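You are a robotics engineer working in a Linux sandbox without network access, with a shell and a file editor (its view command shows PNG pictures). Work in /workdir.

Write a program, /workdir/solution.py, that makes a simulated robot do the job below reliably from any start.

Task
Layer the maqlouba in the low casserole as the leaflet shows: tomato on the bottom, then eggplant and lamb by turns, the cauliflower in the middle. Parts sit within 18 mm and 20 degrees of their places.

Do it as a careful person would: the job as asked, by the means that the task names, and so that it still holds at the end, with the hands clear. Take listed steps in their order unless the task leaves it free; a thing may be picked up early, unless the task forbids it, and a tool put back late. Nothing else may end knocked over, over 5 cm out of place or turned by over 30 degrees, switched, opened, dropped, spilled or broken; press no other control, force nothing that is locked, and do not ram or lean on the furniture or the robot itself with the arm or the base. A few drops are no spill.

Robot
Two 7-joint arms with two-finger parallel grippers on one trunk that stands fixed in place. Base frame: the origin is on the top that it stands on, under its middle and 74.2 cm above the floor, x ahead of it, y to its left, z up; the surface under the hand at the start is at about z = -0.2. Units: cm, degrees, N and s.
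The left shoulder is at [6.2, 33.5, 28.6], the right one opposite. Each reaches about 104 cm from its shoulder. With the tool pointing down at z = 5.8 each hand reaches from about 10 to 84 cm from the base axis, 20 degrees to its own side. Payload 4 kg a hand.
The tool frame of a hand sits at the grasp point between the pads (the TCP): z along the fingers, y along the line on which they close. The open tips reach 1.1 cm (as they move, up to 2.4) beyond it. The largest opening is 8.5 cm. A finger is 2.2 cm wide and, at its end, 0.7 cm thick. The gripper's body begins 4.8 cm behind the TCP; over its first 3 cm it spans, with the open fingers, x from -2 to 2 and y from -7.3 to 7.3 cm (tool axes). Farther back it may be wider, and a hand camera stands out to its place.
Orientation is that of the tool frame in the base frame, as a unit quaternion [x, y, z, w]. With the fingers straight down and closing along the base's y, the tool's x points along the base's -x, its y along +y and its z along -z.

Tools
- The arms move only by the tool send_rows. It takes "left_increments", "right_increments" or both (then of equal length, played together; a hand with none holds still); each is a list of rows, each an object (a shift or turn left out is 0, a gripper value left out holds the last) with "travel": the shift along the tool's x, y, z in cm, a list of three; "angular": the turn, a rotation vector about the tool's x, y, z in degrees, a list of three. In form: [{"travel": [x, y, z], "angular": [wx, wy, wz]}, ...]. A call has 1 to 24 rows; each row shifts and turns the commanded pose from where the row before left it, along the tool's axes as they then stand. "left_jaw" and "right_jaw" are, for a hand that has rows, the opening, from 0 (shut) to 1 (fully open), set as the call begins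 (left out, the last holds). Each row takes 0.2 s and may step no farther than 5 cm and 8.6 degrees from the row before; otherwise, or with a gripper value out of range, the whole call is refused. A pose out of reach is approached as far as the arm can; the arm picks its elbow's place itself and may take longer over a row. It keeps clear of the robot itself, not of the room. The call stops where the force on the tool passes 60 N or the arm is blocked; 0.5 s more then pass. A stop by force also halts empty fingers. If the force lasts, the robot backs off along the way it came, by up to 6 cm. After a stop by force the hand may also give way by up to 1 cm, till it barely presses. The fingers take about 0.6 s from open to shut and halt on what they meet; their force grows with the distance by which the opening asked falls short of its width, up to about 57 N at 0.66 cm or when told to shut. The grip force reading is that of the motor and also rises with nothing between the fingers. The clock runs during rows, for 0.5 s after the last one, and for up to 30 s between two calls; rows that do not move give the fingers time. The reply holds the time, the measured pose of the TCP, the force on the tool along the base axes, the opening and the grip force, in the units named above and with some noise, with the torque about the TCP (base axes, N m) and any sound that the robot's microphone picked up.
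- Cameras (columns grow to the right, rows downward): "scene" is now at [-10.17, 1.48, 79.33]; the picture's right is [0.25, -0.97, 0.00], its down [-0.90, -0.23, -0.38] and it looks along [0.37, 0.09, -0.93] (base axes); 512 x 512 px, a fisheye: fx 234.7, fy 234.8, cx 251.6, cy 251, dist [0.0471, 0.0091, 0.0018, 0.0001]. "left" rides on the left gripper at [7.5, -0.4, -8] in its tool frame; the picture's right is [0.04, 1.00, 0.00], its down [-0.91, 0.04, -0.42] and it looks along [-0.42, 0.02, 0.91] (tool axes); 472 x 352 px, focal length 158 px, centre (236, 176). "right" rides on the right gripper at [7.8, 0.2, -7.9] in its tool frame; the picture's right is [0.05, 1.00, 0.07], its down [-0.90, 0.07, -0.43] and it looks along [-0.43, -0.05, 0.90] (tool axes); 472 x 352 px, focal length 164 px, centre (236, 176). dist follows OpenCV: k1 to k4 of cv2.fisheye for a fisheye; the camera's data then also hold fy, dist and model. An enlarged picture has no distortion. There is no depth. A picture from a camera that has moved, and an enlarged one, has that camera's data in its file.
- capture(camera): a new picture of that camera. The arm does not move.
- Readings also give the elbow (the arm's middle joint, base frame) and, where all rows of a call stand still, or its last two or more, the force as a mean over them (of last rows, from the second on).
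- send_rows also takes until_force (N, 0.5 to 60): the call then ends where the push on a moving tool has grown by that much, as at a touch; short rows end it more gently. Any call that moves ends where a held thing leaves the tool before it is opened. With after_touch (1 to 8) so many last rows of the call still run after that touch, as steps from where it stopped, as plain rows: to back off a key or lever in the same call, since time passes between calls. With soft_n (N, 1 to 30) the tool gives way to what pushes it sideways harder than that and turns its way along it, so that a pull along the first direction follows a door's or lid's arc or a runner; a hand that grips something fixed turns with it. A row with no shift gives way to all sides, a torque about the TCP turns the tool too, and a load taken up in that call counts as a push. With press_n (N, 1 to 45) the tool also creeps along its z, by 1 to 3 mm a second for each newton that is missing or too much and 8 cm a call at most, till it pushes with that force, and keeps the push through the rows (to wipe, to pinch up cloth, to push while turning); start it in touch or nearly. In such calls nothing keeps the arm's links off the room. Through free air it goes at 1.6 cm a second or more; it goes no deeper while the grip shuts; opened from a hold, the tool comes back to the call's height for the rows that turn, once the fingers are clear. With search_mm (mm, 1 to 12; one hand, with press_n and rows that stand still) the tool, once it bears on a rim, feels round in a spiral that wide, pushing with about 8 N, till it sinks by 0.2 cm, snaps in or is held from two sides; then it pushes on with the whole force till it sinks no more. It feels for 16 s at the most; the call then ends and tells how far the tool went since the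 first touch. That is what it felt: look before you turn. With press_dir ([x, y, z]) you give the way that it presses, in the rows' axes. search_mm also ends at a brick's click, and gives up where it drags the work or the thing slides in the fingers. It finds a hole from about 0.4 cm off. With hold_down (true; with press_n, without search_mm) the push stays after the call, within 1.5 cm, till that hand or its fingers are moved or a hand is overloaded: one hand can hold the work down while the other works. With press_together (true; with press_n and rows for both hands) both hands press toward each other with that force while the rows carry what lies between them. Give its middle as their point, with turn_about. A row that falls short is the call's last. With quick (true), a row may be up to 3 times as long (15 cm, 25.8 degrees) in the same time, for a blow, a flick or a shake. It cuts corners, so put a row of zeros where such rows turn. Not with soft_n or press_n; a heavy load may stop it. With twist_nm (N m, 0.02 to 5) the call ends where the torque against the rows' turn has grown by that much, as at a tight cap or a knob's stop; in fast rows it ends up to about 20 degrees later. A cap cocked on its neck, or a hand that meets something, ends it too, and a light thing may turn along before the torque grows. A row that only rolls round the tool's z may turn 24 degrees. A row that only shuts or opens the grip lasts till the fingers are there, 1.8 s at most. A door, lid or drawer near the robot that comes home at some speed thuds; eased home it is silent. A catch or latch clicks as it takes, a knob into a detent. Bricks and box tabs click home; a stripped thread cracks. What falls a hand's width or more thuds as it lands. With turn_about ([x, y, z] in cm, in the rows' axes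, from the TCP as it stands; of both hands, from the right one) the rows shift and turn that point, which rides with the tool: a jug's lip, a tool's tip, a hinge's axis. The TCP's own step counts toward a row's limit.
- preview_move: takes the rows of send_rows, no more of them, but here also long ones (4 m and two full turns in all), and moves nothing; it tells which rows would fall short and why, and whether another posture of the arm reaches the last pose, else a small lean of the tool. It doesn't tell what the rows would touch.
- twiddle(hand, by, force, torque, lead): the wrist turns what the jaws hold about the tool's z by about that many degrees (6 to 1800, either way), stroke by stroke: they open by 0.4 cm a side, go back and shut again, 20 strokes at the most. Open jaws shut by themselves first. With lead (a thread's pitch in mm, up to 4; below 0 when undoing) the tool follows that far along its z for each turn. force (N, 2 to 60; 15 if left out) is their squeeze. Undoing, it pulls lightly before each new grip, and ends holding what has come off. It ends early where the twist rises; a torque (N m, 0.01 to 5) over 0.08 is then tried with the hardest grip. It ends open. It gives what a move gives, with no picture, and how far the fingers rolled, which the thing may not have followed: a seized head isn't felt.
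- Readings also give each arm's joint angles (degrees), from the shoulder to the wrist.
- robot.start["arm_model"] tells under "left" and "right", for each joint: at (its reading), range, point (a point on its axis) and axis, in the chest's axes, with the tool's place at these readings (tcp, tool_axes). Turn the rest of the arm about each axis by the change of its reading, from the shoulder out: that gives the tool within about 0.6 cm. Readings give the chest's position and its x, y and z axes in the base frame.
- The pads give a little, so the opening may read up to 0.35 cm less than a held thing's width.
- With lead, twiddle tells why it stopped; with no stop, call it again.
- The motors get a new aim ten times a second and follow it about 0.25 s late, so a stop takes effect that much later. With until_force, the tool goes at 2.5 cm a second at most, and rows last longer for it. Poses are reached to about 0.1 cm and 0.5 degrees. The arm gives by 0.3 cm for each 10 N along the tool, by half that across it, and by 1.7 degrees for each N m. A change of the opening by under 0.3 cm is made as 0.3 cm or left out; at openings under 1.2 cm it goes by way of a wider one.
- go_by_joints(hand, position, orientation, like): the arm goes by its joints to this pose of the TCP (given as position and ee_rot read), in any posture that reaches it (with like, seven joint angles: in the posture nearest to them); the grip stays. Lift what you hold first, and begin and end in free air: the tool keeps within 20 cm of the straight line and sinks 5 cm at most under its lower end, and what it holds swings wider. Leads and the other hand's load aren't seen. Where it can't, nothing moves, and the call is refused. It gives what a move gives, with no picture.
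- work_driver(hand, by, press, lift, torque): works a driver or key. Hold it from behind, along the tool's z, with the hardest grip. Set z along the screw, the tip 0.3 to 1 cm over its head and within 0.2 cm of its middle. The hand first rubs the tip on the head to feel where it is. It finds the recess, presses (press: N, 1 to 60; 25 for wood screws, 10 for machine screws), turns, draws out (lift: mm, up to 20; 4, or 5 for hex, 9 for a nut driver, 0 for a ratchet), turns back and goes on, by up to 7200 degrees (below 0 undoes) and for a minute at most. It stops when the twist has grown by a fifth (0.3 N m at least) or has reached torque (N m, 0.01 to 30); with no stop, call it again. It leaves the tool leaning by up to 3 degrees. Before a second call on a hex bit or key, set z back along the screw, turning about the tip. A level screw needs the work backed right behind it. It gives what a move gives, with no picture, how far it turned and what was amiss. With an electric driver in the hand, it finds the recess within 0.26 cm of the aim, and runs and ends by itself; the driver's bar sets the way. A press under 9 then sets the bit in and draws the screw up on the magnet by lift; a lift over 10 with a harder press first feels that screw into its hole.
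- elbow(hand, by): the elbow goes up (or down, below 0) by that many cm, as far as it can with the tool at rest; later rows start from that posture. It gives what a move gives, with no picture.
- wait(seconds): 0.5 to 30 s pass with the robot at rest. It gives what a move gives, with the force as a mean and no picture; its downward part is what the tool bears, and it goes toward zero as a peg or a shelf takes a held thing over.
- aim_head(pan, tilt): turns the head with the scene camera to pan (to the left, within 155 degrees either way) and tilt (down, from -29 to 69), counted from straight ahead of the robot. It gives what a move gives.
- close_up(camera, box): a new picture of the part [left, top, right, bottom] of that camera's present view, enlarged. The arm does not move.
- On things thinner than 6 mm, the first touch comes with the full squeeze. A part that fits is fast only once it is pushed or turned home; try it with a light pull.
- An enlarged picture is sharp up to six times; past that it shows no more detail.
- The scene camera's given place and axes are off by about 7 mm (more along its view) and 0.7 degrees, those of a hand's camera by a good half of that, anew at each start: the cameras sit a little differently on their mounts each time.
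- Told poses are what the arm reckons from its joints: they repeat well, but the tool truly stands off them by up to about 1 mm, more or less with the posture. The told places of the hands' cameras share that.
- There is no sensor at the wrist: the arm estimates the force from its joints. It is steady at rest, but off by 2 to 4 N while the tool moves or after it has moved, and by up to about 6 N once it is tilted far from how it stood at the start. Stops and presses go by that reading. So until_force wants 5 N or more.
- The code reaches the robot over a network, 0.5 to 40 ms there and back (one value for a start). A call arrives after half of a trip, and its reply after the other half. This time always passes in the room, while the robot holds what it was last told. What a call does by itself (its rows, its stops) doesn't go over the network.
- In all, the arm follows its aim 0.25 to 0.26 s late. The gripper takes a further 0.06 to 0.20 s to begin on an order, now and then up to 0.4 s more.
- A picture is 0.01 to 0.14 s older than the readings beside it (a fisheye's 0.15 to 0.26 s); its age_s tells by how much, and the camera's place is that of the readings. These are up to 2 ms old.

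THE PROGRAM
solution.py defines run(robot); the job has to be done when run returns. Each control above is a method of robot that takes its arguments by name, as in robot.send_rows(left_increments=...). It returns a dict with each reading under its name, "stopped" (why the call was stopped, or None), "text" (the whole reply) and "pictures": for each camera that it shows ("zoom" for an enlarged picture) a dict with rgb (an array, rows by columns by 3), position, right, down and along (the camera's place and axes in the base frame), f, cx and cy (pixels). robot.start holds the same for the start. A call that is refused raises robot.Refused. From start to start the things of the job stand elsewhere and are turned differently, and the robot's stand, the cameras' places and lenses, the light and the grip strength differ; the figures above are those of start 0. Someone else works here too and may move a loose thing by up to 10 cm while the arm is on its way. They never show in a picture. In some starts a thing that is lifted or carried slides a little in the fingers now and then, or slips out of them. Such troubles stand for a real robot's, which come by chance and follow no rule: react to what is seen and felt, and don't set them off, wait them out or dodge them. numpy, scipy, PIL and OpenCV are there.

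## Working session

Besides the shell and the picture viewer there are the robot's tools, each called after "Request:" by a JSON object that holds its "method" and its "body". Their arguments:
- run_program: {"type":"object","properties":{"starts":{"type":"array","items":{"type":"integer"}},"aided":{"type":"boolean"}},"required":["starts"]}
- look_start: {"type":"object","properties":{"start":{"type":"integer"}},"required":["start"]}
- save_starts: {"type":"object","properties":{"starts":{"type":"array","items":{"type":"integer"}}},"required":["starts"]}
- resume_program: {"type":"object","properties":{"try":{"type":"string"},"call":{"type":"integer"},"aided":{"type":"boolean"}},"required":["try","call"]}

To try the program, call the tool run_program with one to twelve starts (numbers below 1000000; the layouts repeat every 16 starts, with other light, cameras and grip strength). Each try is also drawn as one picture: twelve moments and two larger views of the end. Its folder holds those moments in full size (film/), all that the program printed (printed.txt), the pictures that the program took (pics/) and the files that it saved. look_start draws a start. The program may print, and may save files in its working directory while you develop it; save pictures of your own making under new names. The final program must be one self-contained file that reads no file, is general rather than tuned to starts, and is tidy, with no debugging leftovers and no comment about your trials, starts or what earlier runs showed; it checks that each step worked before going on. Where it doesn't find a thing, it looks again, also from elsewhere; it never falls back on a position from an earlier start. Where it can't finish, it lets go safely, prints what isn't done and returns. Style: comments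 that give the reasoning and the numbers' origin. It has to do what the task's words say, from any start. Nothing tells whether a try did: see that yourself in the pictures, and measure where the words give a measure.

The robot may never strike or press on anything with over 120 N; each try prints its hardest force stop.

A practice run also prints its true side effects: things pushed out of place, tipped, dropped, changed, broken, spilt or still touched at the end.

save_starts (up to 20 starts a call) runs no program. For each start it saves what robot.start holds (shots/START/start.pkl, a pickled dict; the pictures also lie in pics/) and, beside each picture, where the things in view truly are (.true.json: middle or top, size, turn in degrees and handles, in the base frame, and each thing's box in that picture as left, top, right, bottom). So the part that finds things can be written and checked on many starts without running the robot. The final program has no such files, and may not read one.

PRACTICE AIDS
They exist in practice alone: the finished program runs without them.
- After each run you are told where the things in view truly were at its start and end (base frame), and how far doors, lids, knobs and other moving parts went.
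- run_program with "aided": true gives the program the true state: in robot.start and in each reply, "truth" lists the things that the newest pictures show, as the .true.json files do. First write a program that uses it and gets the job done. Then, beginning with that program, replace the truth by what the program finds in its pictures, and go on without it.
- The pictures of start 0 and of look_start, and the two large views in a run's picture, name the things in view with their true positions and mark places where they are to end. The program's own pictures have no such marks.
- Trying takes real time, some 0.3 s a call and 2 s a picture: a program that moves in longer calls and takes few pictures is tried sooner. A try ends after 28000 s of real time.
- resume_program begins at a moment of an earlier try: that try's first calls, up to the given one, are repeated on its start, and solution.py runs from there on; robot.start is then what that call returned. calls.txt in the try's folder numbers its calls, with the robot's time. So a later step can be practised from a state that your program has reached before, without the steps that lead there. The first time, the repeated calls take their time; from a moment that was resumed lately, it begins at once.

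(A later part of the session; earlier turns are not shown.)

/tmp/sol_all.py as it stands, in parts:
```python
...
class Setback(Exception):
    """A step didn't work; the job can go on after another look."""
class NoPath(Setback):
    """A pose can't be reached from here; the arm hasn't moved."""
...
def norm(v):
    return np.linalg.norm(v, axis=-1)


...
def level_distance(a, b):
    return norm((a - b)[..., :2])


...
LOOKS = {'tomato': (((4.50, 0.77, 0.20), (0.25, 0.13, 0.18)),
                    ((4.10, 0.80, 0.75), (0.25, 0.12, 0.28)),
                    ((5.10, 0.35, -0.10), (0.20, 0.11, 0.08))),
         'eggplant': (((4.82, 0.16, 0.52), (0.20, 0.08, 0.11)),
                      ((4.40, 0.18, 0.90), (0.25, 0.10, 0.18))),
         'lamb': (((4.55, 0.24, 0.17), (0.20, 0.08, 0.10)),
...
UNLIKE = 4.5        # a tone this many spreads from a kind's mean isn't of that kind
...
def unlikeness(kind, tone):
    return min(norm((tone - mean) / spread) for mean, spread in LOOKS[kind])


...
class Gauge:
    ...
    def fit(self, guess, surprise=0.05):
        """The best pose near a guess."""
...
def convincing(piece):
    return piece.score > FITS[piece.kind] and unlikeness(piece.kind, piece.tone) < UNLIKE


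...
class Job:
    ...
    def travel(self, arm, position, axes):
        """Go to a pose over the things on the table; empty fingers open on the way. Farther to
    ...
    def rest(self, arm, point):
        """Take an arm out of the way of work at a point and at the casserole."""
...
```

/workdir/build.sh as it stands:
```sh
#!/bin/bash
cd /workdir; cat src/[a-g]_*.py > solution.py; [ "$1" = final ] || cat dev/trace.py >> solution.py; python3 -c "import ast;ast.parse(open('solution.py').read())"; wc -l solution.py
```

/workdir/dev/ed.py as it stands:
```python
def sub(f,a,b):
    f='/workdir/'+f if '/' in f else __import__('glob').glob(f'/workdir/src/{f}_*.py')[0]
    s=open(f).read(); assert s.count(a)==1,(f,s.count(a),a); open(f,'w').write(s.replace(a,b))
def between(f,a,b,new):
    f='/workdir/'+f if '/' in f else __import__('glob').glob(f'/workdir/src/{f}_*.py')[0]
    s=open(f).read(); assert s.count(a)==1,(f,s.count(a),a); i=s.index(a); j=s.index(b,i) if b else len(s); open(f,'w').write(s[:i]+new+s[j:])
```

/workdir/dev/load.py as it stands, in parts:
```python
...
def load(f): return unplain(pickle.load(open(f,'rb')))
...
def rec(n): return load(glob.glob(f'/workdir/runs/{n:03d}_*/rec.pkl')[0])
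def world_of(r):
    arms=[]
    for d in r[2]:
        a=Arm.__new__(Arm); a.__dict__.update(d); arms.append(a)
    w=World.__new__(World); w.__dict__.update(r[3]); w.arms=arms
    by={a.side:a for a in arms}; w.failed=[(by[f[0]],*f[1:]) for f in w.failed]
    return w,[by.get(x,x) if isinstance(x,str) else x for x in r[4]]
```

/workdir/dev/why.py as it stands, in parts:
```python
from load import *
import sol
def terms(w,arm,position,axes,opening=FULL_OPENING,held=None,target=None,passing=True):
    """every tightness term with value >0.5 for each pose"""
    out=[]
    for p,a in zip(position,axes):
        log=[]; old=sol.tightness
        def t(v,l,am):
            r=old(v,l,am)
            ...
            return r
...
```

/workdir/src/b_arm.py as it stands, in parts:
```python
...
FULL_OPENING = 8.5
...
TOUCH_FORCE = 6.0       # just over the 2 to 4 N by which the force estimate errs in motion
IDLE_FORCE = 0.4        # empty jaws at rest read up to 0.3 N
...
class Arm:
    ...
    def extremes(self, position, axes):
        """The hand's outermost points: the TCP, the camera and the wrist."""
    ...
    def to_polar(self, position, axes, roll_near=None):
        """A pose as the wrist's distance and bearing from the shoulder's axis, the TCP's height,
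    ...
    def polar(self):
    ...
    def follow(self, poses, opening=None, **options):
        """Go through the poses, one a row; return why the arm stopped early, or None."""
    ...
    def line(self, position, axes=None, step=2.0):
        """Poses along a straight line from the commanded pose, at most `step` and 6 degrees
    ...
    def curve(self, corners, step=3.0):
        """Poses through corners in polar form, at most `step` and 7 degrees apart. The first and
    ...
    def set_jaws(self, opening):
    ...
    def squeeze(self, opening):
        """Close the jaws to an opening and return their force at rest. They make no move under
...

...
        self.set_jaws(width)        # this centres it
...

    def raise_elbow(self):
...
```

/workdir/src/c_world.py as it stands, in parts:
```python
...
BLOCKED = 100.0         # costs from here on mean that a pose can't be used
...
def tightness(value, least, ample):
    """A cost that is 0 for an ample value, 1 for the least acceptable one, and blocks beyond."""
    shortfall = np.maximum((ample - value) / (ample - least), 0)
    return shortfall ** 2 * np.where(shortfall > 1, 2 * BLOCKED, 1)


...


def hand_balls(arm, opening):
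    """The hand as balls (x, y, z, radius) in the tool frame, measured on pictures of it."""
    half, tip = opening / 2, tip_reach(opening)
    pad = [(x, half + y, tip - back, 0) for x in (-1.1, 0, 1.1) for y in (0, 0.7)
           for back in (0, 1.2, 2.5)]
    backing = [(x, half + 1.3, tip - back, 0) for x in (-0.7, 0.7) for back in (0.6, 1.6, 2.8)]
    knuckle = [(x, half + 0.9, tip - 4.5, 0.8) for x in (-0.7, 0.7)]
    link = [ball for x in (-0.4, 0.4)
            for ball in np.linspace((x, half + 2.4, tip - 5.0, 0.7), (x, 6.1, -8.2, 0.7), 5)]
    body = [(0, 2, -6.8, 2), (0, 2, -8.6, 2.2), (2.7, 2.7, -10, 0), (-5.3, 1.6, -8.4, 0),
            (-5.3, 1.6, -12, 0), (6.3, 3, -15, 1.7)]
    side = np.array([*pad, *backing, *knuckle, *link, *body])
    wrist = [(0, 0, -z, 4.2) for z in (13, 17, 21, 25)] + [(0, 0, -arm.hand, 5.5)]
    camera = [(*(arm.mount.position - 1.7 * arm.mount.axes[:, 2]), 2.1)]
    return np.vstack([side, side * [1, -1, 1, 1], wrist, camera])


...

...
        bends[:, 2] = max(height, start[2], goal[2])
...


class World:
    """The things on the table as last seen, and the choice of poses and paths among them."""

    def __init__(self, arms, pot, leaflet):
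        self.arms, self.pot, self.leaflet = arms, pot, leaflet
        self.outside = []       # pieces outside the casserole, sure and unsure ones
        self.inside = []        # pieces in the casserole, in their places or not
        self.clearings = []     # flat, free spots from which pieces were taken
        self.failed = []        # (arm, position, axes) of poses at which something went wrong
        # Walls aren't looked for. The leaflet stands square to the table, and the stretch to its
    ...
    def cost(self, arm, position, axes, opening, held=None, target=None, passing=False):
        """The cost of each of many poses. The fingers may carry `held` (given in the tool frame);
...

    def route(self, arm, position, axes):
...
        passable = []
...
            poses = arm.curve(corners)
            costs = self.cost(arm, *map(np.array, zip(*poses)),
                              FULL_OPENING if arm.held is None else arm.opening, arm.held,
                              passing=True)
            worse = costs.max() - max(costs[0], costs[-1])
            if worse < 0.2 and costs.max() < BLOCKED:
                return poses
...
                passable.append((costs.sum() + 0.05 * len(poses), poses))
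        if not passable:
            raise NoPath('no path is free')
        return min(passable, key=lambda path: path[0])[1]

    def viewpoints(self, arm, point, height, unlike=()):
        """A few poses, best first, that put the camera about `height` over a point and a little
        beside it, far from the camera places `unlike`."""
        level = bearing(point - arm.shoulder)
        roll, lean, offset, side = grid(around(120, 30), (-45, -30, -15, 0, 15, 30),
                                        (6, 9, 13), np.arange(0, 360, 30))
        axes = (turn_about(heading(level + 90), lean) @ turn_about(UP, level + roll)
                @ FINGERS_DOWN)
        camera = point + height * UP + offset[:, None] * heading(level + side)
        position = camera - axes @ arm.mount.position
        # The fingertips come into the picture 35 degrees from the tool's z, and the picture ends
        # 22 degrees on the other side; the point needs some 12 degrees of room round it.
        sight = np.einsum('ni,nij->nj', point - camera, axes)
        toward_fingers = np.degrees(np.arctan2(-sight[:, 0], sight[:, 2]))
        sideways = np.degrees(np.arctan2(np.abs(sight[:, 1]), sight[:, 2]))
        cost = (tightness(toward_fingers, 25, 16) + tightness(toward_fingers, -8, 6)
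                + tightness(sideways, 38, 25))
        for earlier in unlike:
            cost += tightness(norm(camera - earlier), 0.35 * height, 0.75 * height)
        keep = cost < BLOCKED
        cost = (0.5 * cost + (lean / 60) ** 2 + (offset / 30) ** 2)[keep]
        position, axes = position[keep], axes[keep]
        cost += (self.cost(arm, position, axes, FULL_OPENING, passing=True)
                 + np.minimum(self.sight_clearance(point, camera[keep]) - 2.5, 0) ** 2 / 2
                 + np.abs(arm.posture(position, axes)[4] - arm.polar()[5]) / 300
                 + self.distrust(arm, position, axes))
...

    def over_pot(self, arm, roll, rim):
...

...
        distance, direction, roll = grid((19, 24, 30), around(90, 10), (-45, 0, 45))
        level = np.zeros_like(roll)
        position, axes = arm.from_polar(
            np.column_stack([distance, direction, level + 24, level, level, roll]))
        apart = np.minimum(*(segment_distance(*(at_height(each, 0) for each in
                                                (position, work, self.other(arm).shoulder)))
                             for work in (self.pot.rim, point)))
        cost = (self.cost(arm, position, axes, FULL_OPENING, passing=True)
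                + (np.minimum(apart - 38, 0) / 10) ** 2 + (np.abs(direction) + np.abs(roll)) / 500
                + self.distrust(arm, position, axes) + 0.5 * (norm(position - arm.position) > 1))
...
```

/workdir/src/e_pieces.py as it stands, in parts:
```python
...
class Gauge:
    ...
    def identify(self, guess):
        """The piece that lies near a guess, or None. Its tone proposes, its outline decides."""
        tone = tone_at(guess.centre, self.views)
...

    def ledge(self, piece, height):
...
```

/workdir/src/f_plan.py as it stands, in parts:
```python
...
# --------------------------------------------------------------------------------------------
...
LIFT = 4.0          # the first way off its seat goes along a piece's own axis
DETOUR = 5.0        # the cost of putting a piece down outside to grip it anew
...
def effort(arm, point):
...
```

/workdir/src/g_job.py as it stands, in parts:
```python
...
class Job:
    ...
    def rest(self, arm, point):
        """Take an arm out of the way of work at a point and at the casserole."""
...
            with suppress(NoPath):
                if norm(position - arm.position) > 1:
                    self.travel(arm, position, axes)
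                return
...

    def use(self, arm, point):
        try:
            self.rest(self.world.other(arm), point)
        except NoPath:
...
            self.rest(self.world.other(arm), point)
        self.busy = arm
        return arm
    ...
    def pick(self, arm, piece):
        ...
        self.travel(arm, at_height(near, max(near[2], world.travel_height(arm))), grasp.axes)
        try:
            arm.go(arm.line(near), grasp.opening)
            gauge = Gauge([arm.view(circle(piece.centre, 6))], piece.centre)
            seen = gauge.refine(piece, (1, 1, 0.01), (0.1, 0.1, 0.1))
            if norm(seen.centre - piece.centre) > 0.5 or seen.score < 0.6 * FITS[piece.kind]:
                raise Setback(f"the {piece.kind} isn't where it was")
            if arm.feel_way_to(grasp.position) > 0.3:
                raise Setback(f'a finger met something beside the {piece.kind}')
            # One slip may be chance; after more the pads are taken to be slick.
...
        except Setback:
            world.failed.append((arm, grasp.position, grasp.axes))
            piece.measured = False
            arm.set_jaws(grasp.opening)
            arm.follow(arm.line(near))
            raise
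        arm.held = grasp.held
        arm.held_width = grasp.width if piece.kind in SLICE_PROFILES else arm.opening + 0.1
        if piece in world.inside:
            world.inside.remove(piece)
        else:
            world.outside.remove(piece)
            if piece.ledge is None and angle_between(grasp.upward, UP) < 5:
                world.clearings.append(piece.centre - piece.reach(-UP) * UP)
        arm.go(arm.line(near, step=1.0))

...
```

View /workdir/v/a.png

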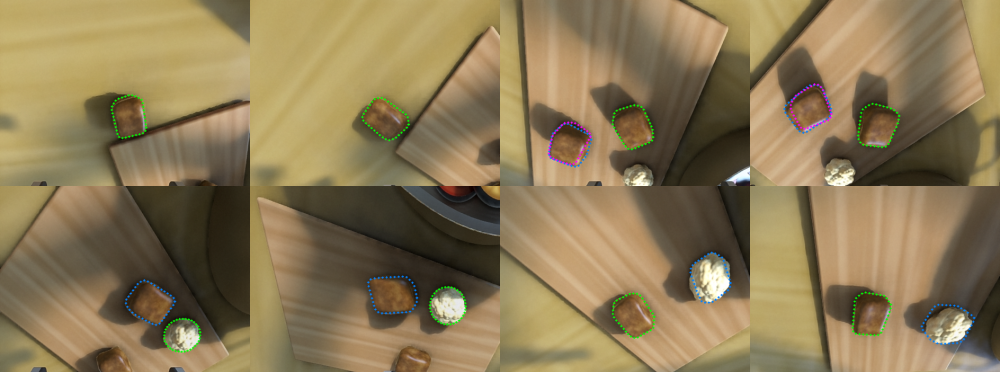

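```bash
cd /workdir && cat dev/ed.py && python - <<'E'
import sys; sys.path.insert(0,'dev')
from ed import *
sub('b','''    def grip(self, width, force):
        """Close on a piece just until the jaws press with a force. Jaws that are held up a
        millimetre short may drive on with full force, which crushes food; so no step goes farther
        than that into the piece, and those after the first touch are smaller still."""
        self.set_jaws(width)        # this centres it
        opening = width - 0.13
        for _ in range(12):
            felt = self.squeeze(opening)
            if felt > force:
                break
            opening -= 0.03 if felt > IDLE_FORCE else 0.09
''','''    def grip(self, width, give, force):
        """Close on a piece just until the jaws press with a force; return whether they feel it.
        Jaws that are held up a millimetre short may drive on with full force, which crushes food;
        so no step is longer than the piece's give, and those after the first touch are short."""
        self.set_jaws(width)        # this centres it
        opening = width - give
        while (felt := self.squeeze(opening)) < force and opening > width - 1.1:
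            opening -= give * (0.25 if felt > IDLE_FORCE else 0.7)
        return felt > IDLE_FORCE
''')
sub('f','''# The grip for each kind: about twice its weight, and far under the 7 N that dent soft food.
GRIP_FORCES = {'tomato': 0.5, 'eggplant': 1.0, 'lamb': 1.0, 'cauliflower': 0.9}
''','''GRIP_FORCE = 1.0    # about twice a piece's weight, and far under the 7 N that dent soft food
# How far each kind yields to the jaws under one to two newtons.
GIVES = {'tomato': 0.3, 'eggplant': 0.13, 'lamb': 0.13, 'cauliflower': 0.13}
''')
sub('f','''    """Roughly how awkward a point is for an arm; it works best some 45 cm from its foot."""
    return ((level_distance(point, arm.shoulder) - 45) / 25) ** 2
''','''    """Roughly how awkward a point is for an arm; it works best some 42 cm from its own foot and
    over 30 cm from that of the other arm."""
    own, other = level_distance(point, arm.shoulder * [[1, 1, 1], [1, -1, 1]])
    return ((own - 42) / 25) ** 2 + (max(30 - other, 0) / 12) ** 2
''')
sub('g','''                raise Setback(f'a finger met something beside the {piece.kind}')
''','''                raise Setback(f'a finger met something beside the {piece.kind}')
            # One slip may be chance; after more the pads are taken to be slick.
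            if not arm.grip(grasp.width, GIVES[piece.kind],
                            GRIP_FORCE + 0.4 * np.clip(self.slips - 1, 0, 3)):
                raise Setback(f"the fingers don't feel the {piece.kind}")
''')
sub('g','''            arm.follow(arm.line(near))
            raise
        # One slip may be chance; after more the pads are taken to be slick.
        arm.grip(grasp.width, GRIP_FORCES[piece.kind] + 0.4 * np.clip(self.slips - 1, 0, 3))
''','''            arm.set_jaws(grasp.opening)
            arm.follow(arm.line(near))
            raise
''')
sub('e','''        for kind in sorted(LOOKS, key=lambda each: unlikeness(each, tone)):
            if unlikeness(kind, tone) < UNLIKE + 1:
                piece = self.fit(replace(guess, kind=kind))
                if convincing(piece):
                    return piece
        return None
''','''        limit = min(UNLIKE + 1, *(unlikeness(kind, tone) + 2.5 for kind in LOOKS))
        fits = [self.fit(replace(guess, kind=kind)) for kind in LOOKS
                if unlikeness(kind, tone) < limit]
        return max(filter(convincing, fits), default=None,
                   key=lambda fit: fit.score - 0.06 * unlikeness(fit.kind, fit.tone))
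''')
sub('c','np.where(shortfall > 1, BLOCKED, 1)','np.where(shortfall > 1, 2 * BLOCKED, 1)')
between('c','''    def route(self, arm, position, axes):''','''            poses = arm.curve(corners)''','''    def route(self, arm, position, axes):
        """The first roomy path to a pose, or else the cheapest that is passable."""
        passable = []
        for corners in paths(arm.polar(), arm.to_polar(position, axes)):
''')
sub('c','worse < BLOCKED / 3','worse < BLOCKED / 2')
sub('c','''class World:
''','''def paths(start, goal):
    """The corners of paths between poses in polar form: the direct one, some that keep higher or
    nearer the arm's foot, and some through scattered poses."""
    yield [start, goal]
    for distance, height in product((np.inf, 35, 26, 19), (0, 16, 22, 33)):
        bends = np.array([start, goal])
        bends[:, 0] = np.minimum(bends[:, 0], distance)
        bends[:, 2] = max(height, start[2], goal[2])
        yield [start, *bends, goal]
    scatter = np.random.default_rng(0).normal(size=(60, 2, 6)) * (10, 15, 8, 12, 12, 25)
    scatter[..., 2] = np.abs(scatter[..., 2])
    for offsets in scatter:
        yield [start, *(np.linspace(start, goal, 4)[1:3] + offsets), goal]


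class World:
''')
sub('c','''    def resting_pose(self, arm, point):
        """A roomy pose that leaves the casserole and a point to the other arm; of nearly equal
        ones, that in which the arm is already."""''','''    def resting_poses(self, arm, point):
        """Roomy poses, best first, that leave the casserole and a point to the other arm. That in
        which the arm is already comes before nearly equal ones."""''')
sub('c','''0.5 * (norm(position - arm.position) > 1))
        return position[np.argmin(cost)], axes[np.argmin(cost)]
''','''0.5 * (norm(position - arm.position) > 1))
        return cheapest(position, axes, cost, 30)
''')
sub('c','''        return [(position[i], axes[i]) for i in np.argsort(cost)[:6] if cost[i] < BLOCKED]
''','''        return cheapest(position, axes, cost, 6)
''')
sub('c','''def hand_balls(''','''def cheapest(position, axes, cost, count):
    return [(position[i], axes[i]) for i in np.argsort(cost)[:count] if cost[i] < BLOCKED]


def hand_balls(''')
sub('g','''        position, axes = self.world.resting_pose(arm, point)
        if norm(position - arm.position) > 1:
            self.travel(arm, position, axes)

    def use(self, arm, point):
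        self.rest(self.world.other(arm), point)
''','''        for position, axes in self.world.resting_poses(arm, point):
            with suppress(NoPath):
                if norm(position - arm.position) > 1:
                    self.travel(arm, position, axes)
                return
        raise NoPath(f"the {arm.side} arm can't get out of the way")

    def use(self, arm, point):
        try:
            self.rest(self.world.other(arm), point)
        except NoPath:
            self.rest(arm, point)
            self.rest(self.world.other(arm), point)
''')
E
./build.sh; sed -n '/def route/,/def viewpoints/p' src/c_world.py; cd dev; python - <<'E'
from why import *
import time
for f in sorted(glob.glob('/workdir/runs/038_*/rec.pkl')):
    R=load(f); seen=set()
    for i,r in enumerate(R):
        if r[0]=='world' and r[1].startswith('route') and r[5] not in seen:
            seen.add(r[5]); w,args=world_of(r); t=time.time()
            try: n=len(w.route(*args))
            except NoPath: n=None
            print(f[14:26],i,n,round(time.time()-t,1))
E
```

```text
def sub(f,a,b):
    f='/workdir/'+f if '/' in f else __import__('glob').glob(f'/workdir/src/{f}_*.py')[0]
    s=open(f).read(); assert s.count(a)==1,(f,s.count(a),a); open(f,'w').write(s.replace(a,b))
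def between(f,a,b,new):
    f='/workdir/'+f if '/' in f else __import__('glob').glob(f'/workdir/src/{f}_*.py')[0]
    s=open(f).read(); assert s.count(a)==1,(f,s.count(a),a); i=s.index(a); j=s.index(b,i) if b else len(s); open(f,'w').write(s[:i]+new+s[j:])
1958 solution.py
    def route(self, arm, position, axes):
        """The first roomy path to a pose, or else the cheapest that is passable."""
        passable = []
        for corners in paths(arm.polar(), arm.to_polar(position, axes)):
            poses = arm.curve(corners)
            costs = self.cost(arm, *map(np.array, zip(*poses)),
                              FULL_OPENING if arm.held is None else arm.opening, arm.held,
                              passing=True)
            worse = costs.max() - max(costs[0], costs[-1])
            if worse < 0.2 and costs.max() < BLOCKED:
                return poses
            if worse < BLOCKED / 2:
                passable.append((costs.sum() + 0.05 * len(poses), poses))
        if not passable:
            raise NoPath('no path is free')
        return min(passable, key=lambda path: path[0])[1]

    def viewpoints(self, arm, point, height, unlike=()):
038_start12/ 86 33 0.2
038_start12/ 94 21 0.0
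038_start12/ 101 19 0.0
038_start14/ 38 32 0.0
038_start14/ 41 None 0.3
038_start14/ 44 34 0.0
038_start15/ 41 25 0.2
038_start15/ 58 None 0.3
038_start15/ 60 None 0.3
038_start15/ 112 23 0.0
```

```bash
cd /workdir && python - <<'E'
import sys; sys.path.insert(0,'dev')
from ed import *
between('c','def paths(start, goal):','class World:','''def plain_paths(start, goal):
    """The corners of paths between poses in polar form: the direct one, then some that keep
    higher or nearer to the arm's foot."""
    yield [start, goal]
    for distance, height in product((np.inf, 35, 26, 19), (0, 16, 22, 33)):
        bends = np.array([start, goal])
        bends[:, 0] = np.minimum(bends[:, 0], distance)
        bends[:, 2] = max(height, start[2], goal[2])
        yield [start, *bends, goal]


def winding_paths(start, goal):
    """Paths through two poses that are scattered round and above the direct way."""
    scatter = np.random.default_rng(0).normal(size=(150, 2, 6)) * (10, 15, 8, 12, 12, 25)
    scatter[..., 2] = np.abs(scatter[..., 2])
    for offsets in scatter:
        yield [start, *(np.linspace(start, goal, 4)[1:3] + offsets), goal]


''')
between('c','    def route(self, arm, position, axes):','    def viewpoints','''    def route(self, arm, position, axes):
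        """The first roomy path to a pose, or else the cheapest that is passable."""
        opening = FULL_OPENING if arm.held is None else arm.opening
        for paths in (plain_paths, winding_paths):
            passable = []
            for poses in map(arm.curve, paths(arm.polar(), arm.to_polar(position, axes))):
                costs = self.cost(arm, *map(np.array, zip(*poses)), opening, arm.held, passing=True)
                worse = costs.max() - max(costs[0], costs[-1])
                if worse < 0.2 and costs.max() < BLOCKED:
                    return poses
                if worse < BLOCKED / 2:
                    passable.append((costs.sum() + 0.05 * len(poses), poses))
            if passable:
                return min(passable, key=itemgetter(0))[1]
        raise NoPath('no path is free')

''')
between('b','''        """Go through the poses. After a stop''','''    def feel_way_to''','''        """Go through the poses. If something is in the way, go back by a few of them."""
        way = [(self.position, self.axes), *poses]
        stopped = self.follow(poses, opening, **options)
        if stopped and 'left the tool' not in stopped:
            here = self.extremes(self.position, self.axes)
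            nearest = np.argmin([norm(self.extremes(*pose) - here).sum() for pose in way])
            self.follow(self.line(*way[max(nearest - 2, 0)]), until_force=2 * TOUCH_FORCE)
        if stopped:
            raise Setback(stopped)

''')
E
./build.sh; python -c "import solution"
```

```text
1962 solution.py
```

Request:
{"method": "run_program", "body": {"starts": [29,6,13,2,11,9,10,4], "aided": true}}

```text
start 29: the program ran to its end; ended at 834 s after 514 calls; force stops 0; side effects: none; picture: runs/039_start29/film.png
truly, at the start (base frame, cm): low casserole middle [32.3, -15.1, 3.1], turned -79.0 degrees; tomato slice middle [23.1, -41.7, 1.0], turned -76.0 degrees; tomato slice middle [17.6, -59.4, 0.9], turned 20.0 degrees; tomato slice middle [32.1, -42.1, 1.0], turned 34.0 degrees; tomato slice middle [10.1, -23.1, -0.3], turned 2.0 degrees; tomato slice middle [40.9, -39.9, 1.0], turned -85.0 degrees; tomato slice middle [33.2, -52.6, 1.0], turned 8.0 degrees; eggplant slice middle [16.3, 11.9, -0.1], turned 157.0 degrees; lamb chunk middle [35.9, 1.7, 1.9], turned 107.0 degrees; eggplant slice middle [27.3, 15.3, 1.1], turned -37.0 degrees; lamb chunk middle [26.6, 4.6, 1.9], turned -15.0 degrees; eggplant slice middle [38.6, 22.7, -0.1], turned -83.0 degrees; lamb chunk middle [11.3, -5.6, 0.7], turned 88.0 degrees; cauliflower floret middle [48.4, 14.0, 1.1], turned -127.0 degrees; leaflet middle [60.2, -15.4, 12.4], turned -92.0 degrees; white cutting board middle [32.6, -48.6, -0.2], turned -92.0 degrees
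truly, at the end (base frame, cm): low casserole middle [32.3, -15.1, 3.1], turned -79.0 degrees; tomato slice middle [33.6, -21.8, 0.2], turned 40.0 degrees; tomato slice middle [31.1, -8.6, 0.2], turned 121.0 degrees; tomato slice middle [26.0, -12.9, 0.2], turned -45.0 degrees; tomato slice middle [27.4, -19.5, 0.2], turned 31.0 degrees; tomato slice middle [37.1, -10.8, 0.2], turned 179.0 degrees; tomato slice middle [32.5, -15.3, 0.2], turned -90.0 degrees; tomato slice middle [38.7, -17.2, 0.2], turned -25.0 degrees; eggplant slice middle [30.3, -21.1, 1.5], turned -147.0 degrees; lamb chunk middle [36.0, -19.2, 2.3], turned 42.0 degrees; eggplant slice middle [28.2, -10.5, 1.5], turned -26.0 degrees; lamb chunk middle [34.2, -9.6, 2.3], turned -19.0 degrees; eggplant slice middle [38.3, -14.1, 1.5], turned -86.0 degrees; lamb chunk middle [26.4, -16.3, 2.3], turned 100.0 degrees; cauliflower floret middle [32.0, -15.1, 2.4], turned -179.0 degrees; white cutting board middle [32.6, -48.6, -0.2], turned -92.0 degrees

start 6: the program ran to its end; ended at 951 s after 595 calls; force stops 0; side effects: none; picture: runs/039_start6/film.png
truly, at the start (base frame, cm): low casserole middle [32.2, 2.9, 3.4], turned -72.0 degrees; tomato slice middle [30.7, -16.4, 1.1], turned 134.0 degrees; tomato slice middle [14.4, -24.9, -0.1], turned 114.0 degrees; tomato slice middle [31.3, -44.7, -0.1], turned 68.0 degrees; tomato slice middle [57.3, -31.9, -0.1], turned 84.0 degrees; tomato slice middle [36.2, -28.1, 1.1], turned 127.0 degrees; tomato slice middle [41.3, -20.0, 1.1], turned -123.0 degrees; tomato slice middle [44.7, -30.4, 1.1], turned -56.0 degrees; eggplant slice middle [21.5, 30.3, 1.3], turned 97.0 degrees; lamb chunk middle [14.4, 26.6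, 0.8], turned 54.0 degrees; eggplant slice middle [26.0, 20.8, 1.3], turned -83.0 degrees; lamb chunk middle [39.1, 40.7, 0.8], turned -59.0 degrees; eggplant slice middle [33.6, 24.7, 1.3], turned 96.0 degrees; lamb chunk middle [43.6, 19.1, 2.1], turned -127.0 degrees; cauliflower floret middle [28.6, 39.6, 0.9], turned -87.0 degrees; white cutting board middle [36.7, -25.4, -0.1], turned -87.0 degrees
truly, at the end (base frame, cm): low casserole middle [32.3, 2.9, 3.4], turned -72.0 degrees; tomato slice middle [36.8, 8.1, 0.4], turned 106.0 degrees; tomato slice middle [39.2, 1.4, 0.4], turned -123.0 degrees; tomato slice middle [25.5, 4.3, 0.4], turned -20.0 degrees; tomato slice middle [30.1, 9.6, 0.4], turned 101.0 degrees; tomato slice middle [27.6, -2.2, 0.4], turned 130.0 degrees; tomato slice middle [34.3, -3.6, 0.4], turned -89.0 degrees; tomato slice middle [32.3, 2.9, 0.4], turned -52.0 degrees; eggplant slice middle [30.9, -3.8, 1.7], turned 161.0 degrees; lamb chunk middle [36.7, -1.1, 2.6], turned 48.0 degrees; eggplant slice middle [38.5, 5.0, 1.7], turned -154.0 degrees; lamb chunk middle [26.9, 1.0, 2.6], turned -73.0 degrees; eggplant slice middle [27.3, 7.3, 1.7], turned 100.0 degrees; lamb chunk middle [33.4, 8.8, 2.6], turned 168.0 degrees; cauliflower floret middle [32.1, 2.6, 2.6], turned -54.0 degrees; small serving board middle [33.8, 26.7, -0.1], turned -89.0 degrees

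start 13: the program ran to its end; ended at 854 s after 522 calls; force stops 0; side effects: none; picture: runs/039_start13/film.png
truly, at the start (base frame, cm): low casserole middle [32.3, -15.1, 3.1], turned -79.0 degrees; tomato slice middle [23.1, -41.7, 1.0], turned -76.0 degrees; tomato slice middle [17.5, -59.4, 0.9], turned 20.0 degrees; tomato slice middle [32.1, -42.2, 1.0], turned 34.0 degrees; tomato slice middle [10.1, -23.1, -0.3], turned 2.0 degrees; tomato slice middle [40.9, -39.9, 1.0], turned -85.0 degrees; tomato slice middle [33.2, -52.6, 1.0], turned 8.0 degrees; eggplant slice middle [16.3, 11.9, -0.1], turned 157.0 degrees; lamb chunk middle [35.9, 1.7, 1.9], turned 107.0 degrees; eggplant slice middle [27.3, 15.3, 1.1], turned -37.0 degrees; lamb chunk middle [26.6, 4.6, 1.9], turned -15.0 degrees; eggplant slice middle [38.7, 22.6, -0.1], turned -83.0 degrees; lamb chunk middle [11.3, -5.6, 0.7], turned 88.0 degrees; cauliflower floret middle [48.2, 14.0, 0.7], turned -127.0 degrees; leaflet middle [60.2, -15.4, 12.4], turned -92.0 degrees; white cutting board middle [32.6, -48.6, -0.2], turned -92.0 degrees
truly, at the end (base frame, cm): low casserole middle [32.5, -15.2, 3.1], turned -79.0 degrees; tomato slice middle [31.2, -8.4, 0.2], turned -125.0 degrees; tomato slice middle [39.3, -17.5, 0.2], turned -29.0 degrees; tomato slice middle [33.7, -21.8, 0.2], turned 124.0 degrees; tomato slice middle [27.6, -19.6, 0.2], turned 46.0 degrees; tomato slice middle [37.1, -11.2, 0.2], turned -32.0 degrees; tomato slice middle [32.5, -15.2, 0.2], turned -88.0 degrees; tomato slice middle [26.4, -12.9, 0.2], turned 39.0 degrees; eggplant slice middle [30.3, -21.3, 1.5], turned -117.0 degrees; lamb chunk middle [36.0, -19.5, 2.3],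 turned 42.0 degrees; eggplant slice middle [28.3, -10.4, 1.5], turned -11.0 degrees; lamb chunk middle [34.3, -9.9, 2.3], turned -20.0 degrees; eggplant slice middle [38.5, -13.9, 1.5], turned -86.0 degrees; lamb chunk middle [26.4, -16.4, 2.3], turned 100.0 degrees; cauliflower floret middle [32.2, -15.1, 2.4], turned -175.0 degrees; white cutting board middle [32.6, -48.6, -0.2], turned -92.0 degrees

start 2: the program ran to its end; ended at 787 s after 487 calls; force stops 0; side effects: none; picture: runs/039_start2/film.png
truly, at the start (base frame, cm): low casserole middle [34.9, -9.9, 3.8], turned -103.0 degrees; tomato slice middle [13.2, -20.8, 0.4], turned -75.0 degrees; tomato slice middle [9.6, -43.5, 0.4], turned -140.0 degrees; tomato slice middle [27.6, -42.3, 1.7], turned 45.0 degrees; tomato slice middle [30.7, -33.9, 1.7], turned -177.0 degrees; tomato slice middle [33.9, -52.7, 1.7], turned -113.0 degrees; tomato slice middle [43.5, -31.3, 1.7], turned 173.0 degrees; tomato slice middle [46.6, -48.5, 1.7], turned 113.0 degrees; eggplant slice middle [18.3, 20.6, 1.3], turned -105.0 degrees; lamb chunk middle [22.9, 29.4, 1.3], turned 117.0 degrees; eggplant slice middle [34.6, 27.9, 1.2], turned 80.0 degrees; lamb chunk middle [38.8, 13.6, 2.5], turned -174.0 degrees; eggplant slice middle [55.0, 21.3, 0.5], turned 93.0 degrees; lamb chunk middle [43.3, 25.5, 2.5], turned 168.0 degrees; cauliflower floret middle [25.0, 10.5, 2.6], turned -70.0 degrees; white cutting board middle [35.0, -42.7, 0.4], turned -93.0 degrees
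truly, at the end (base frame, cm): low casserole middle [34.9, -9.9, 3.8], turned -103.0 degrees; tomato slice middle [41.4, -7.8, 0.9], turned 17.0 degrees; tomato slice middle [36.4, -3.4, 0.9], turned 163.0 degrees; tomato slice middle [28.5, -11.9, 0.9], turned 78.0 degrees; tomato slice middle [30.0, -5.3, 0.9], turned -159.0 degrees; tomato slice middle [33.5, -16.4, 0.9], turned -125.0 degrees; tomato slice middle [39.9, -14.4, 0.9], turned 176.0 degrees; tomato slice middle [34.9, -9.8, 0.9], turned 116.0 degrees; eggplant slice middle [30.8, -14.5, 2.2], turned -58.0 degrees; lamb chunk middle [29.0, -8.5, 3.0], turned 77.0 degrees; eggplant slice middle [33.1, -3.8, 2.2], turned 82.0 degrees; lamb chunk middle [36.7, -15.3, 3.0], turned -163.0 degrees; eggplant slice middle [41.0, -11.3, 2.2], turned 95.0 degrees; lamb chunk middle [38.7, -5.9, 3.0], turned 138.0 degrees; cauliflower floret middle [34.5, -9.9, 3.0], turned -37.0 degrees; white cutting board middle [35.0, -42.7, 0.4], turned -93.0 degrees

start 11: the program ran to its end; ended at 792 s after 490 calls; force stops 0; side effects: none; picture: runs/039_start11/film.png
truly, at the start (base frame, cm): low casserole middle [38.2, -28.3, 3.4], turned -88.0 degrees; tomato slice middle [9.2, -43.5, 0.0], turned 136.0 degrees; tomato slice middle [48.8, -46.7, 1.2], turned -94.0 degrees; tomato slice middle [29.4, -78.6, 0.0], turned 45.0 degrees; tomato slice middle [13.7, -55.7, 0.0], turned 78.0 degrees; tomato slice middle [45.9, -69.1, 1.2], turned 74.0 degrees; tomato slice middle [41.5, -56.3, 1.2], turned -99.0 degrees; tomato slice middle [30.4, -57.6, 1.2], turned 163.0 degrees; eggplant slice middle [31.4, 10.1, 0.2], turned -148.0 degrees; lamb chunk middle [26.8, -2.1, 2.1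], turned 34.0 degrees; eggplant slice middle [51.7, 0.4, 0.2], turned -82.0 degrees; lamb chunk middle [17.6, -11.0, 0.9], turned 162.0 degrees; eggplant slice middle [47.5, -10.9, 1.4], turned -64.0 degrees; lamb chunk middle [20.1, 2.0, 0.9], turned 2.0 degrees; cauliflower floret middle [43.0, 10.8, 1.0], turned 160.0 degrees; small serving board middle [36.2, -3.5, 0.0], turned -86.0 degrees
truly, at the end (base frame, cm): low casserole middle [38.2, -28.3, 3.4], turned -88.0 degrees; tomato slice middle [32.4, -32.1, 0.5], turned -116.0 degrees; tomato slice middle [44.0, -31.3, 0.5], turned -76.0 degrees; tomato slice middle [38.6, -34.9, 0.5], turned 47.0 degrees; tomato slice middle [32.4, -25.3, 0.5], turned -175.0 degrees; tomato slice middle [38.0, -21.7, 0.5], turned 121.0 degrees; tomato slice middle [38.3, -28.4, 0.5], turned -97.0 degrees; tomato slice middle [43.7, -24.9, 0.5], turned -150.0 degrees; eggplant slice middle [35.4, -23.3, 1.8], turned -160.0 degrees; lamb chunk middle [40.8, -23.4, 2.5], turned -29.0 degrees; eggplant slice middle [35.3, -33.8, 1.8], turned -35.0 degrees; lamb chunk middle [32.1, -28.5, 2.5], turned 93.0 degrees; eggplant slice middle [44.2, -28.1, 1.8], turned -76.0 degrees; lamb chunk middle [41.1, -32.8, 2.5], turned 31.0 degrees; cauliflower floret middle [37.9, -28.2, 2.6], turned 177.0 degrees; white cutting board middle [40.8, -57.1, 0.0], turned -89.0 degrees

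start 9: the program ran to its end; ended at 942 s after 573 calls; force stops 0; side effects: none; picture: runs/039_start9/film.png
truly, at the start (base frame, cm): low casserole middle [29.0, -21.2, 3.4], turned -89.0 degrees; tomato slice middle [0.5, -43.2, -0.2], turned -73.0 degrees; tomato slice middle [16.5, -39.7, 0.9], turned -123.0 degrees; tomato slice middle [37.2, -53.1, 0.9], turned 133.0 degrees; tomato slice middle [30.8, -47.1, 0.9], turned 114.0 degrees; tomato slice middle [34.0, -62.5, 0.9], turned 29.0 degrees; tomato slice middle [39.8, -39.6, 0.9], turned 147.0 degrees; tomato slice middle [45.0, -54.9, 0.9], turned -91.0 degrees; eggplant slice middle [9.5, 8.1, 0.5], turned -111.0 degrees; lamb chunk middle [29.9, 17.1, 0.8], turned -95.0 degrees; eggplant slice middle [11.6, -2.0, 0.8], turned -57.0 degrees; lamb chunk middle [14.7, 17.4, 0.8], turned 92.0 degrees; eggplant slice middle [37.1, 15.0, 0.7], turned -63.0 degrees; lamb chunk middle [27.2, -0.1, 1.9], turned -168.0 degrees; cauliflower floret middle [8.3, -10.9, 0.8], turned 117.0 degrees; leaflet middle [56.0, -20.7, 12.4], turned -89.0 degrees
truly, at the end (base frame, cm): low casserole middle [29.1, -21.3, 3.4], turned -89.0 degrees; tomato slice middle [22.8, -17.8, 0.3], turned 29.0 degrees; tomato slice middle [23.1, -24.9, 0.3], turned -92.0 degrees; tomato slice middle [29.3, -21.3, 0.3], turned 135.0 degrees; tomato slice middle [29.0, -14.3, 0.3], turned 55.0 degrees; tomato slice middle [28.8, -28.5, 0.3], turned 0.0 degrees; tomato slice middle [35.1, -17.7, 0.3], turned -152.0 degrees; tomato slice middle [35.1, -24.7, 0.3], turned -119.0 degrees; eggplant slice middle [25.7, -15.7, 1.7], turned -155.0 degrees; lamb chunk middle [32.0, -26.5, 2.5], turned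 -148.0 degrees; eggplant slice middle [25.8, -27.2, 1.7], turned -25.0 degrees; lamb chunk middle [23.0, -21.5, 2.5], turned 91.0 degrees; eggplant slice middle [35.7, -21.2, 1.7], turned -48.0 degrees; lamb chunk middle [32.2, -16.0, 2.5], turned 152.0 degrees; cauliflower floret middle [29.3, -21.5, 2.6], turned 74.0 degrees; white cutting board middle [30.8, -49.9, -0.3], turned -86.0 degrees

start 10: the program ran to its end; ended at 870 s after 533 calls; force stops 0; side effects: none; picture: runs/039_start10/film.png
truly, at the start (base frame, cm): low casserole middle [44.8, -22.8, 3.6], turned -58.0 degrees; tomato slice middle [35.9, -46.1, 0.4], turned -22.0 degrees; tomato slice middle [42.1, -57.1, 0.4], turned 78.0 degrees; tomato slice middle [58.7, -69.0, 0.4], turned -9.0 degrees; tomato slice middle [79.3, -52.2, 1.2], turned 77.0 degrees; tomato slice middle [61.5, -40.8, 1.6], turned -126.0 degrees; tomato slice middle [20.3, -2.5, 1.6], turned -149.0 degrees; tomato slice middle [77.0, -39.4, 1.6], turned 172.0 degrees; eggplant slice middle [8.6, -12.9, 0.5], turned -122.0 degrees; lamb chunk middle [23.0, -19.5, 2.5], turned 41.0 degrees; eggplant slice middle [70.1, -30.8, 1.7], turned -80.0 degrees; lamb chunk middle [26.8, -12.7, 2.5], turned 38.0 degrees; eggplant slice middle [35.3, 11.0, 0.5], turned 162.0 degrees; lamb chunk middle [16.2, 3.2, 1.2], turned -175.0 degrees; cauliflower floret middle [35.9, 0.6, 2.6], turned -97.0 degrees; small serving board middle [26.3, -6.1, 0.4], turned -47.0 degrees
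truly, at the end (base frame, cm): low casserole middle [44.9, -22.8, 3.6], turned -58.0 degrees; tomato slice middle [38.6, -23.0, 0.8], turned -81.0 degrees; tomato slice middle [41.6, -17.3, 0.8], turned 139.0 degrees; tomato slice middle [48.2, -28.2, 0.8], turned 8.0 degrees; tomato slice middle [42.0, -28.6, 0.8], turned 18.0 degrees; tomato slice middle [51.2, -22.7, 0.8], turned -125.0 degrees; tomato slice middle [45.0, -22.8, 0.8], turned -148.0 degrees; tomato slice middle [48.0, -17.3, 0.8], turned -112.0 degrees; eggplant slice middle [45.1, -29.2, 2.1], turned -76.0 degrees; lamb chunk middle [49.5, -25.5, 2.8], turned 62.0 degrees; eggplant slice middle [49.9, -19.9, 2.1], turned -93.0 degrees; lamb chunk middle [40.8, -25.8, 2.8], turned -58.0 degrees; eggplant slice middle [39.5, -19.8, 2.1], turned 163.0 degrees; lamb chunk middle [44.9, -17.6, 2.8], turned -180.0 degrees; cauliflower floret middle [44.6, -23.1, 2.9], turned -19.0 degrees

start 4: the program ran to its end; ended at 875 s after 520 calls; force stops 0; side effects: none; picture: runs/039_start4/film.png
truly, at the start (base frame, cm): low casserole middle [29.4, -16.6, 3.6], turned -95.0 degrees; tomato slice middle [29.9, 12.6, 1.2], turned -36.0 degrees; tomato slice middle [6.1, -43.8, 0.0], turned -111.0 degrees; tomato slice middle [21.5, -60.0, 0.0], turned 100.0 degrees; tomato slice middle [30.6, -53.7, 1.1], turned -25.0 degrees; tomato slice middle [37.8, -36.0, 1.1], turned 154.0 degrees; tomato slice middle [41.4, -50.5, 0.6], turned -160.0 degrees; eggplant slice middle [11.6, 19.6, 0.1], turned -125.0 degrees; lamb chunk middle [9.8, 8.1, 0.9], turned 133.0 degrees; eggplant slice middle [20.3, -33.9, 1.3], turned 24.0 degrees; lamb chunk middle [23.0, 6.5, 2.2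], turned 37.0 degrees; eggplant slice middle [25.5, 24.2, 0.1], turned -164.0 degrees; lamb chunk middle [36.3, 2.8, 2.2], turned -26.0 degrees; cauliflower floret middle [40.2, 18.4, 2.2], turned -153.0 degrees; leaflet middle [56.8, -16.2, 12.6], turned -91.0 degrees; white cutting board middle [27.8, -43.8, -0.1], turned -99.0 degrees
truly, at the end (base frame, cm): low casserole middle [29.4, -16.6, 3.6], turned -95.0 degrees; tomato slice middle [30.1, -9.4, 0.5], turned -40.0 degrees; tomato slice middle [35.8, -13.6, 0.5], turned -41.0 degrees; tomato slice middle [23.0, -19.7, 0.5], turned 66.0 degrees; tomato slice middle [23.4, -12.5, 0.5], turned -109.0 degrees; tomato slice middle [28.9, -23.8, 0.5], turned -30.0 degrees; tomato slice middle [35.1, -20.6, 0.5], turned 148.0 degrees; tomato slice middle [29.4, -16.6, 0.5], turned -165.0 degrees; eggplant slice middle [36.2, -17.1, 1.9], turned 65.0 degrees; lamb chunk middle [23.6, -16.1, 2.7], turned 86.0 degrees; eggplant slice middle [25.4, -22.2, 1.9], turned 78.0 degrees; lamb chunk middle [32.0, -22.0, 2.7], turned 26.0 degrees; eggplant slice middle [26.6, -10.3, 1.9], turned -170.0 degrees; lamb chunk middle [32.7, -11.7, 2.7], turned -34.0 degrees; cauliflower floret middle [29.4, -16.6, 2.8], turned 172.0 degrees; white cutting board middle [27.8, -43.8, -0.1], turned -99.0 degrees
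```

```bash
cd /workdir && n=$(ls -d runs/* | tail -1 | cut -c6-8); python dev/sum.py $n '*' 16
```

```text
== 039_start10
247s SPIKE?
247s SPIKE?
247s in pick right 16
247s ~stopped in row 1 (right hand): the held thing left the tool.
335s grasp c5.71 w5.0 o6.8 lean24 dir51 held[0.85 0. 1.88] j[-18. 41. 139.]
751s in pick right 83
751s ~the fingers don't feel the cauliflower.
812s inspect right caul [36.05 0.6 2.66] 3 -> None
8 lines; ez [0.02 0.3 ]   review 2 t0.3/46 t0.3/30 t0.3/27 t0.4/27 t0.2/30 t0.1/33 e0.1/68 e0.6/66 e0.2/65 l0.4/56 l0.8/50 l0.1/49 c0.3/61 t0.2/45  
== 039_start11
360s hand d[-0.16 0.04 0.03] r[-0. 1. 0.] toma [ 32.68 -31.87 11.03] t1 s0.55 err [0.48 0.43 0.33] T0 w-0.20 F2.8
683s SPIKE?
2 lines; ez [0.   0.26]   review 2 t0.3/57 t0.2/26 t0.2/27 t0.2/33 e0.2/67 e0.5/76 e0.3/58 l0.3/52 l0.3/47 l0.5/50 t0.2/30 c0.3/68 t0.5/23 t0.1/28  
== 039_start13
126s SPIKE?
126s in pick right 4
126s ~stopped in row 1 (right hand): the held thing left the tool.
170s touched, left 0.3 [-0.5 -0.5 -0.3]
260s grasp c3.63 w5.3 o7.1 lean11 dir-81 held[0.74 0. 1.87] j[-50. 15. 14.]
260s hand d[-0.52 0.04 0.21] r[ 0. -0. -0.] toma [ 15.18 -59.55 10.72] t28 s0.21 err [0.88 0.05 0.72] T18 w-0.50 F1.0
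260s hand d[-0.33 -0.03 -0.61] r[ 0. -4. -0.] toma [ 33.71 -21.58 11.53] t4 s0.42 err [-0.89 1.72 0.63] T10 w-0.50 F0.8
260s touched, left 0.31 [-2.5 -1.3 2.4]
260s review 2 t1.9/76!
260s review 3 t1.9/73!
804s review 2 c0.4/63!
804s review 3 c0.5/64!
804s grasp None
804s in pick left 93
804s ~no grasp of the cauliflower has room.
804s grasp None
55 lines; ez [-0.    0.38]   review 3 t0.3/53 t0.3/27 t0.3/24 t0.4/25 t0.6/27 e0.2/67 e0.2/68 e0.4/66 l0.5/51 l0.4/48 t0.3/27 l0.5/48 c0.5/64! t0.5/26  
== 039_start2
399s grasp c5.10 w5.3 o6.2 lean37 dir-110 held[0.74 0. 1.87] j[-20. 34. -2.]
624s SPIKE?
2 lines; ez [-0.01  0.23]   review 2 t0.2/45 t0.2/28 t0.2/25 t0.2/29 t0.2/22 t0.2/31 t0.1/30 e0.2/73 e0.2/75 e0.2/70 l0.4/50 l0.2/54 l0.3/52 c0.5/68  
== 039_start29
125s SPIKE?
125s in pick right 4
125s ~stopped in row 1 (right hand): the held thing left the tool.
258s hand d[-1.46 -0. 0.24] r[ 0. 1. -0.] toma [ 14.17 -59.54 10.86] t29 s0.33 err [0.17 0.06 0.76] T17 w-0.47 F0.4
258s in lay_down right 24
258s ~the tomato isn't in the fingers.
348s SPIKE?
443s release c3.61 [ 37.05 -11.19 2.54] lean28 j[ 92. 26. -17.]
796s inspect left caul [48.41 12.86 1.28] 2 -> caul [48.22 13.96 1.15] t0 s0.58 err [-0.08 -0.04 0.05] T19
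796s hand d[ 0.11 0.02 -0. ] r[ 0. -0. 0.] caul [48.33 13.94 11.54] t0 s0.34 err [ 0.03 -0.06 0.14] T12 w-0.10 F1.2
796s hand d[-0.09 0.05 -0. ] r[-0. -0. 0.] caul [ 32.21 -15.13 11.56] t0 s0.41 err [ 0.01 -0.03 0.16] T12 w-0.10 F1.0
11 lines; ez [-0.    0.37]   review 2 t0.3/51 t0.2/30 t0.1/28 t0.2/33 t0.1/23 t0.2/23 e0.3/74 e0.1/71 e0.1/67 l0.1/50 l0.4/45 l0.3/44 c0.4/70 t0.2/31  
== 039_start4
333s touched, left 0.33 [-0.7 -0.1 0.6]
379s touched, left 0.3 [ 0. -2.2 1.3]
431s grasp c3.96 w5.6 o6.5 lean37 dir-130 held[0.72 0. 1.78] j[-20. 33. -3.]
431s release c4.14 [ 35.55 -13.7 3.11] lean18 j[ 1. 49. -2.]
431s short right [27.59 -6.76 13.67] [18.4 5.14 12.51] 18 [175.3 -48.6 94.5 122.5 55. 65.7 -64.8] ['right hand out of reach, approached as far as the arm can: row 10 (row
in ~the arm fell short.
546s touched, left 0.47 [ 0.4 -1.1 2.3]
546s in pick left 54
546s ~a finger met something beside the eggplant.
571s short right [30.51 -5.75 14.14] [15.69 13.9 12.51] 21 [175.2 -54.7 91.1 117.5 58.5 73.5 -60.7] ['right hand out of reach, approached as far as the arm can: row 10 (r
in ~the arm fell short.
11 lines; ez [-0.12  0.19]   review 2 t0.2/60 t0.2/29 t0.2/23 t0.3/25 e0.3/77 e0.3/69 e0.2/68 l0.4/56 l0.2/48 t0.1/28 l0.3/59 c0.1/69 t0.2/24 t0.2/21  
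== 039_start6
209s in pick right 16
209s ~the fingers don't feel the tomato.
387s inspect right toma [ 57.33 -31.91 -0.02] 3 -> None
392s hand d[-1.04 0.02 -0.05] r[-0. 4. 0.] toma [29.71 10.58 11.82] t4 s0.20 err [ 4.21 6.18 11.42] T0 w-0.29 F0.1
392s in lay_down right 40
392s ~the tomato isn't in the fingers.
392s review 2 MISSING
392s review 3 MISSING
447s hand d[-0.03 0.03 0.09] r[ 0. -0. -0.] toma [39.05 1.48 11.24] t0 s0.63 err [-0.15 -0.02 0.24] T1 w-0.34 F0.1
508s ~no more tomato was in sight.
508s review 2 MISSING
508s review 3 MISSING
910s jaws 4.02 -> 4.00 F7.6 [ 0.6 -2.3 2. ]
13 lines; ez [-0.01  0.19]   review 2 t0.3/58 t0.2/36 t0.2/27 t0.2/24 t0.3/30 t0.3/26 e0.3/76 e0.2/69 e0.4/66 l0.3/48 l0.2/58 t0.2/28 l0.3/47 c0.3/67  
== 039_start9
564s ~no more eggplant was in sight.
564s review 2 MISSING
564s review 3 MISSING
791s hand d[ 0.15 0.01 -0.02] r[ 0. -0. 0.] lamb [14.88 17.33 10.88] t0 s0.23 err [-0.42 0.13 10.08] T0 w-0.12 F0.1
791s in lay_down right 81
791s ~the lamb isn't in the fingers.
6 lines; ez [-0.01  0.2 ]   review 2 t0.2/50 t0.3/32 t0.1/26 t0.1/27 t0.2/28 e0.1/61 e0.2/65 e0.3/56 l0.3/51 l0.4/56 l0.1/49 c0.3/55 t0.2/24 t0.3/42  
```

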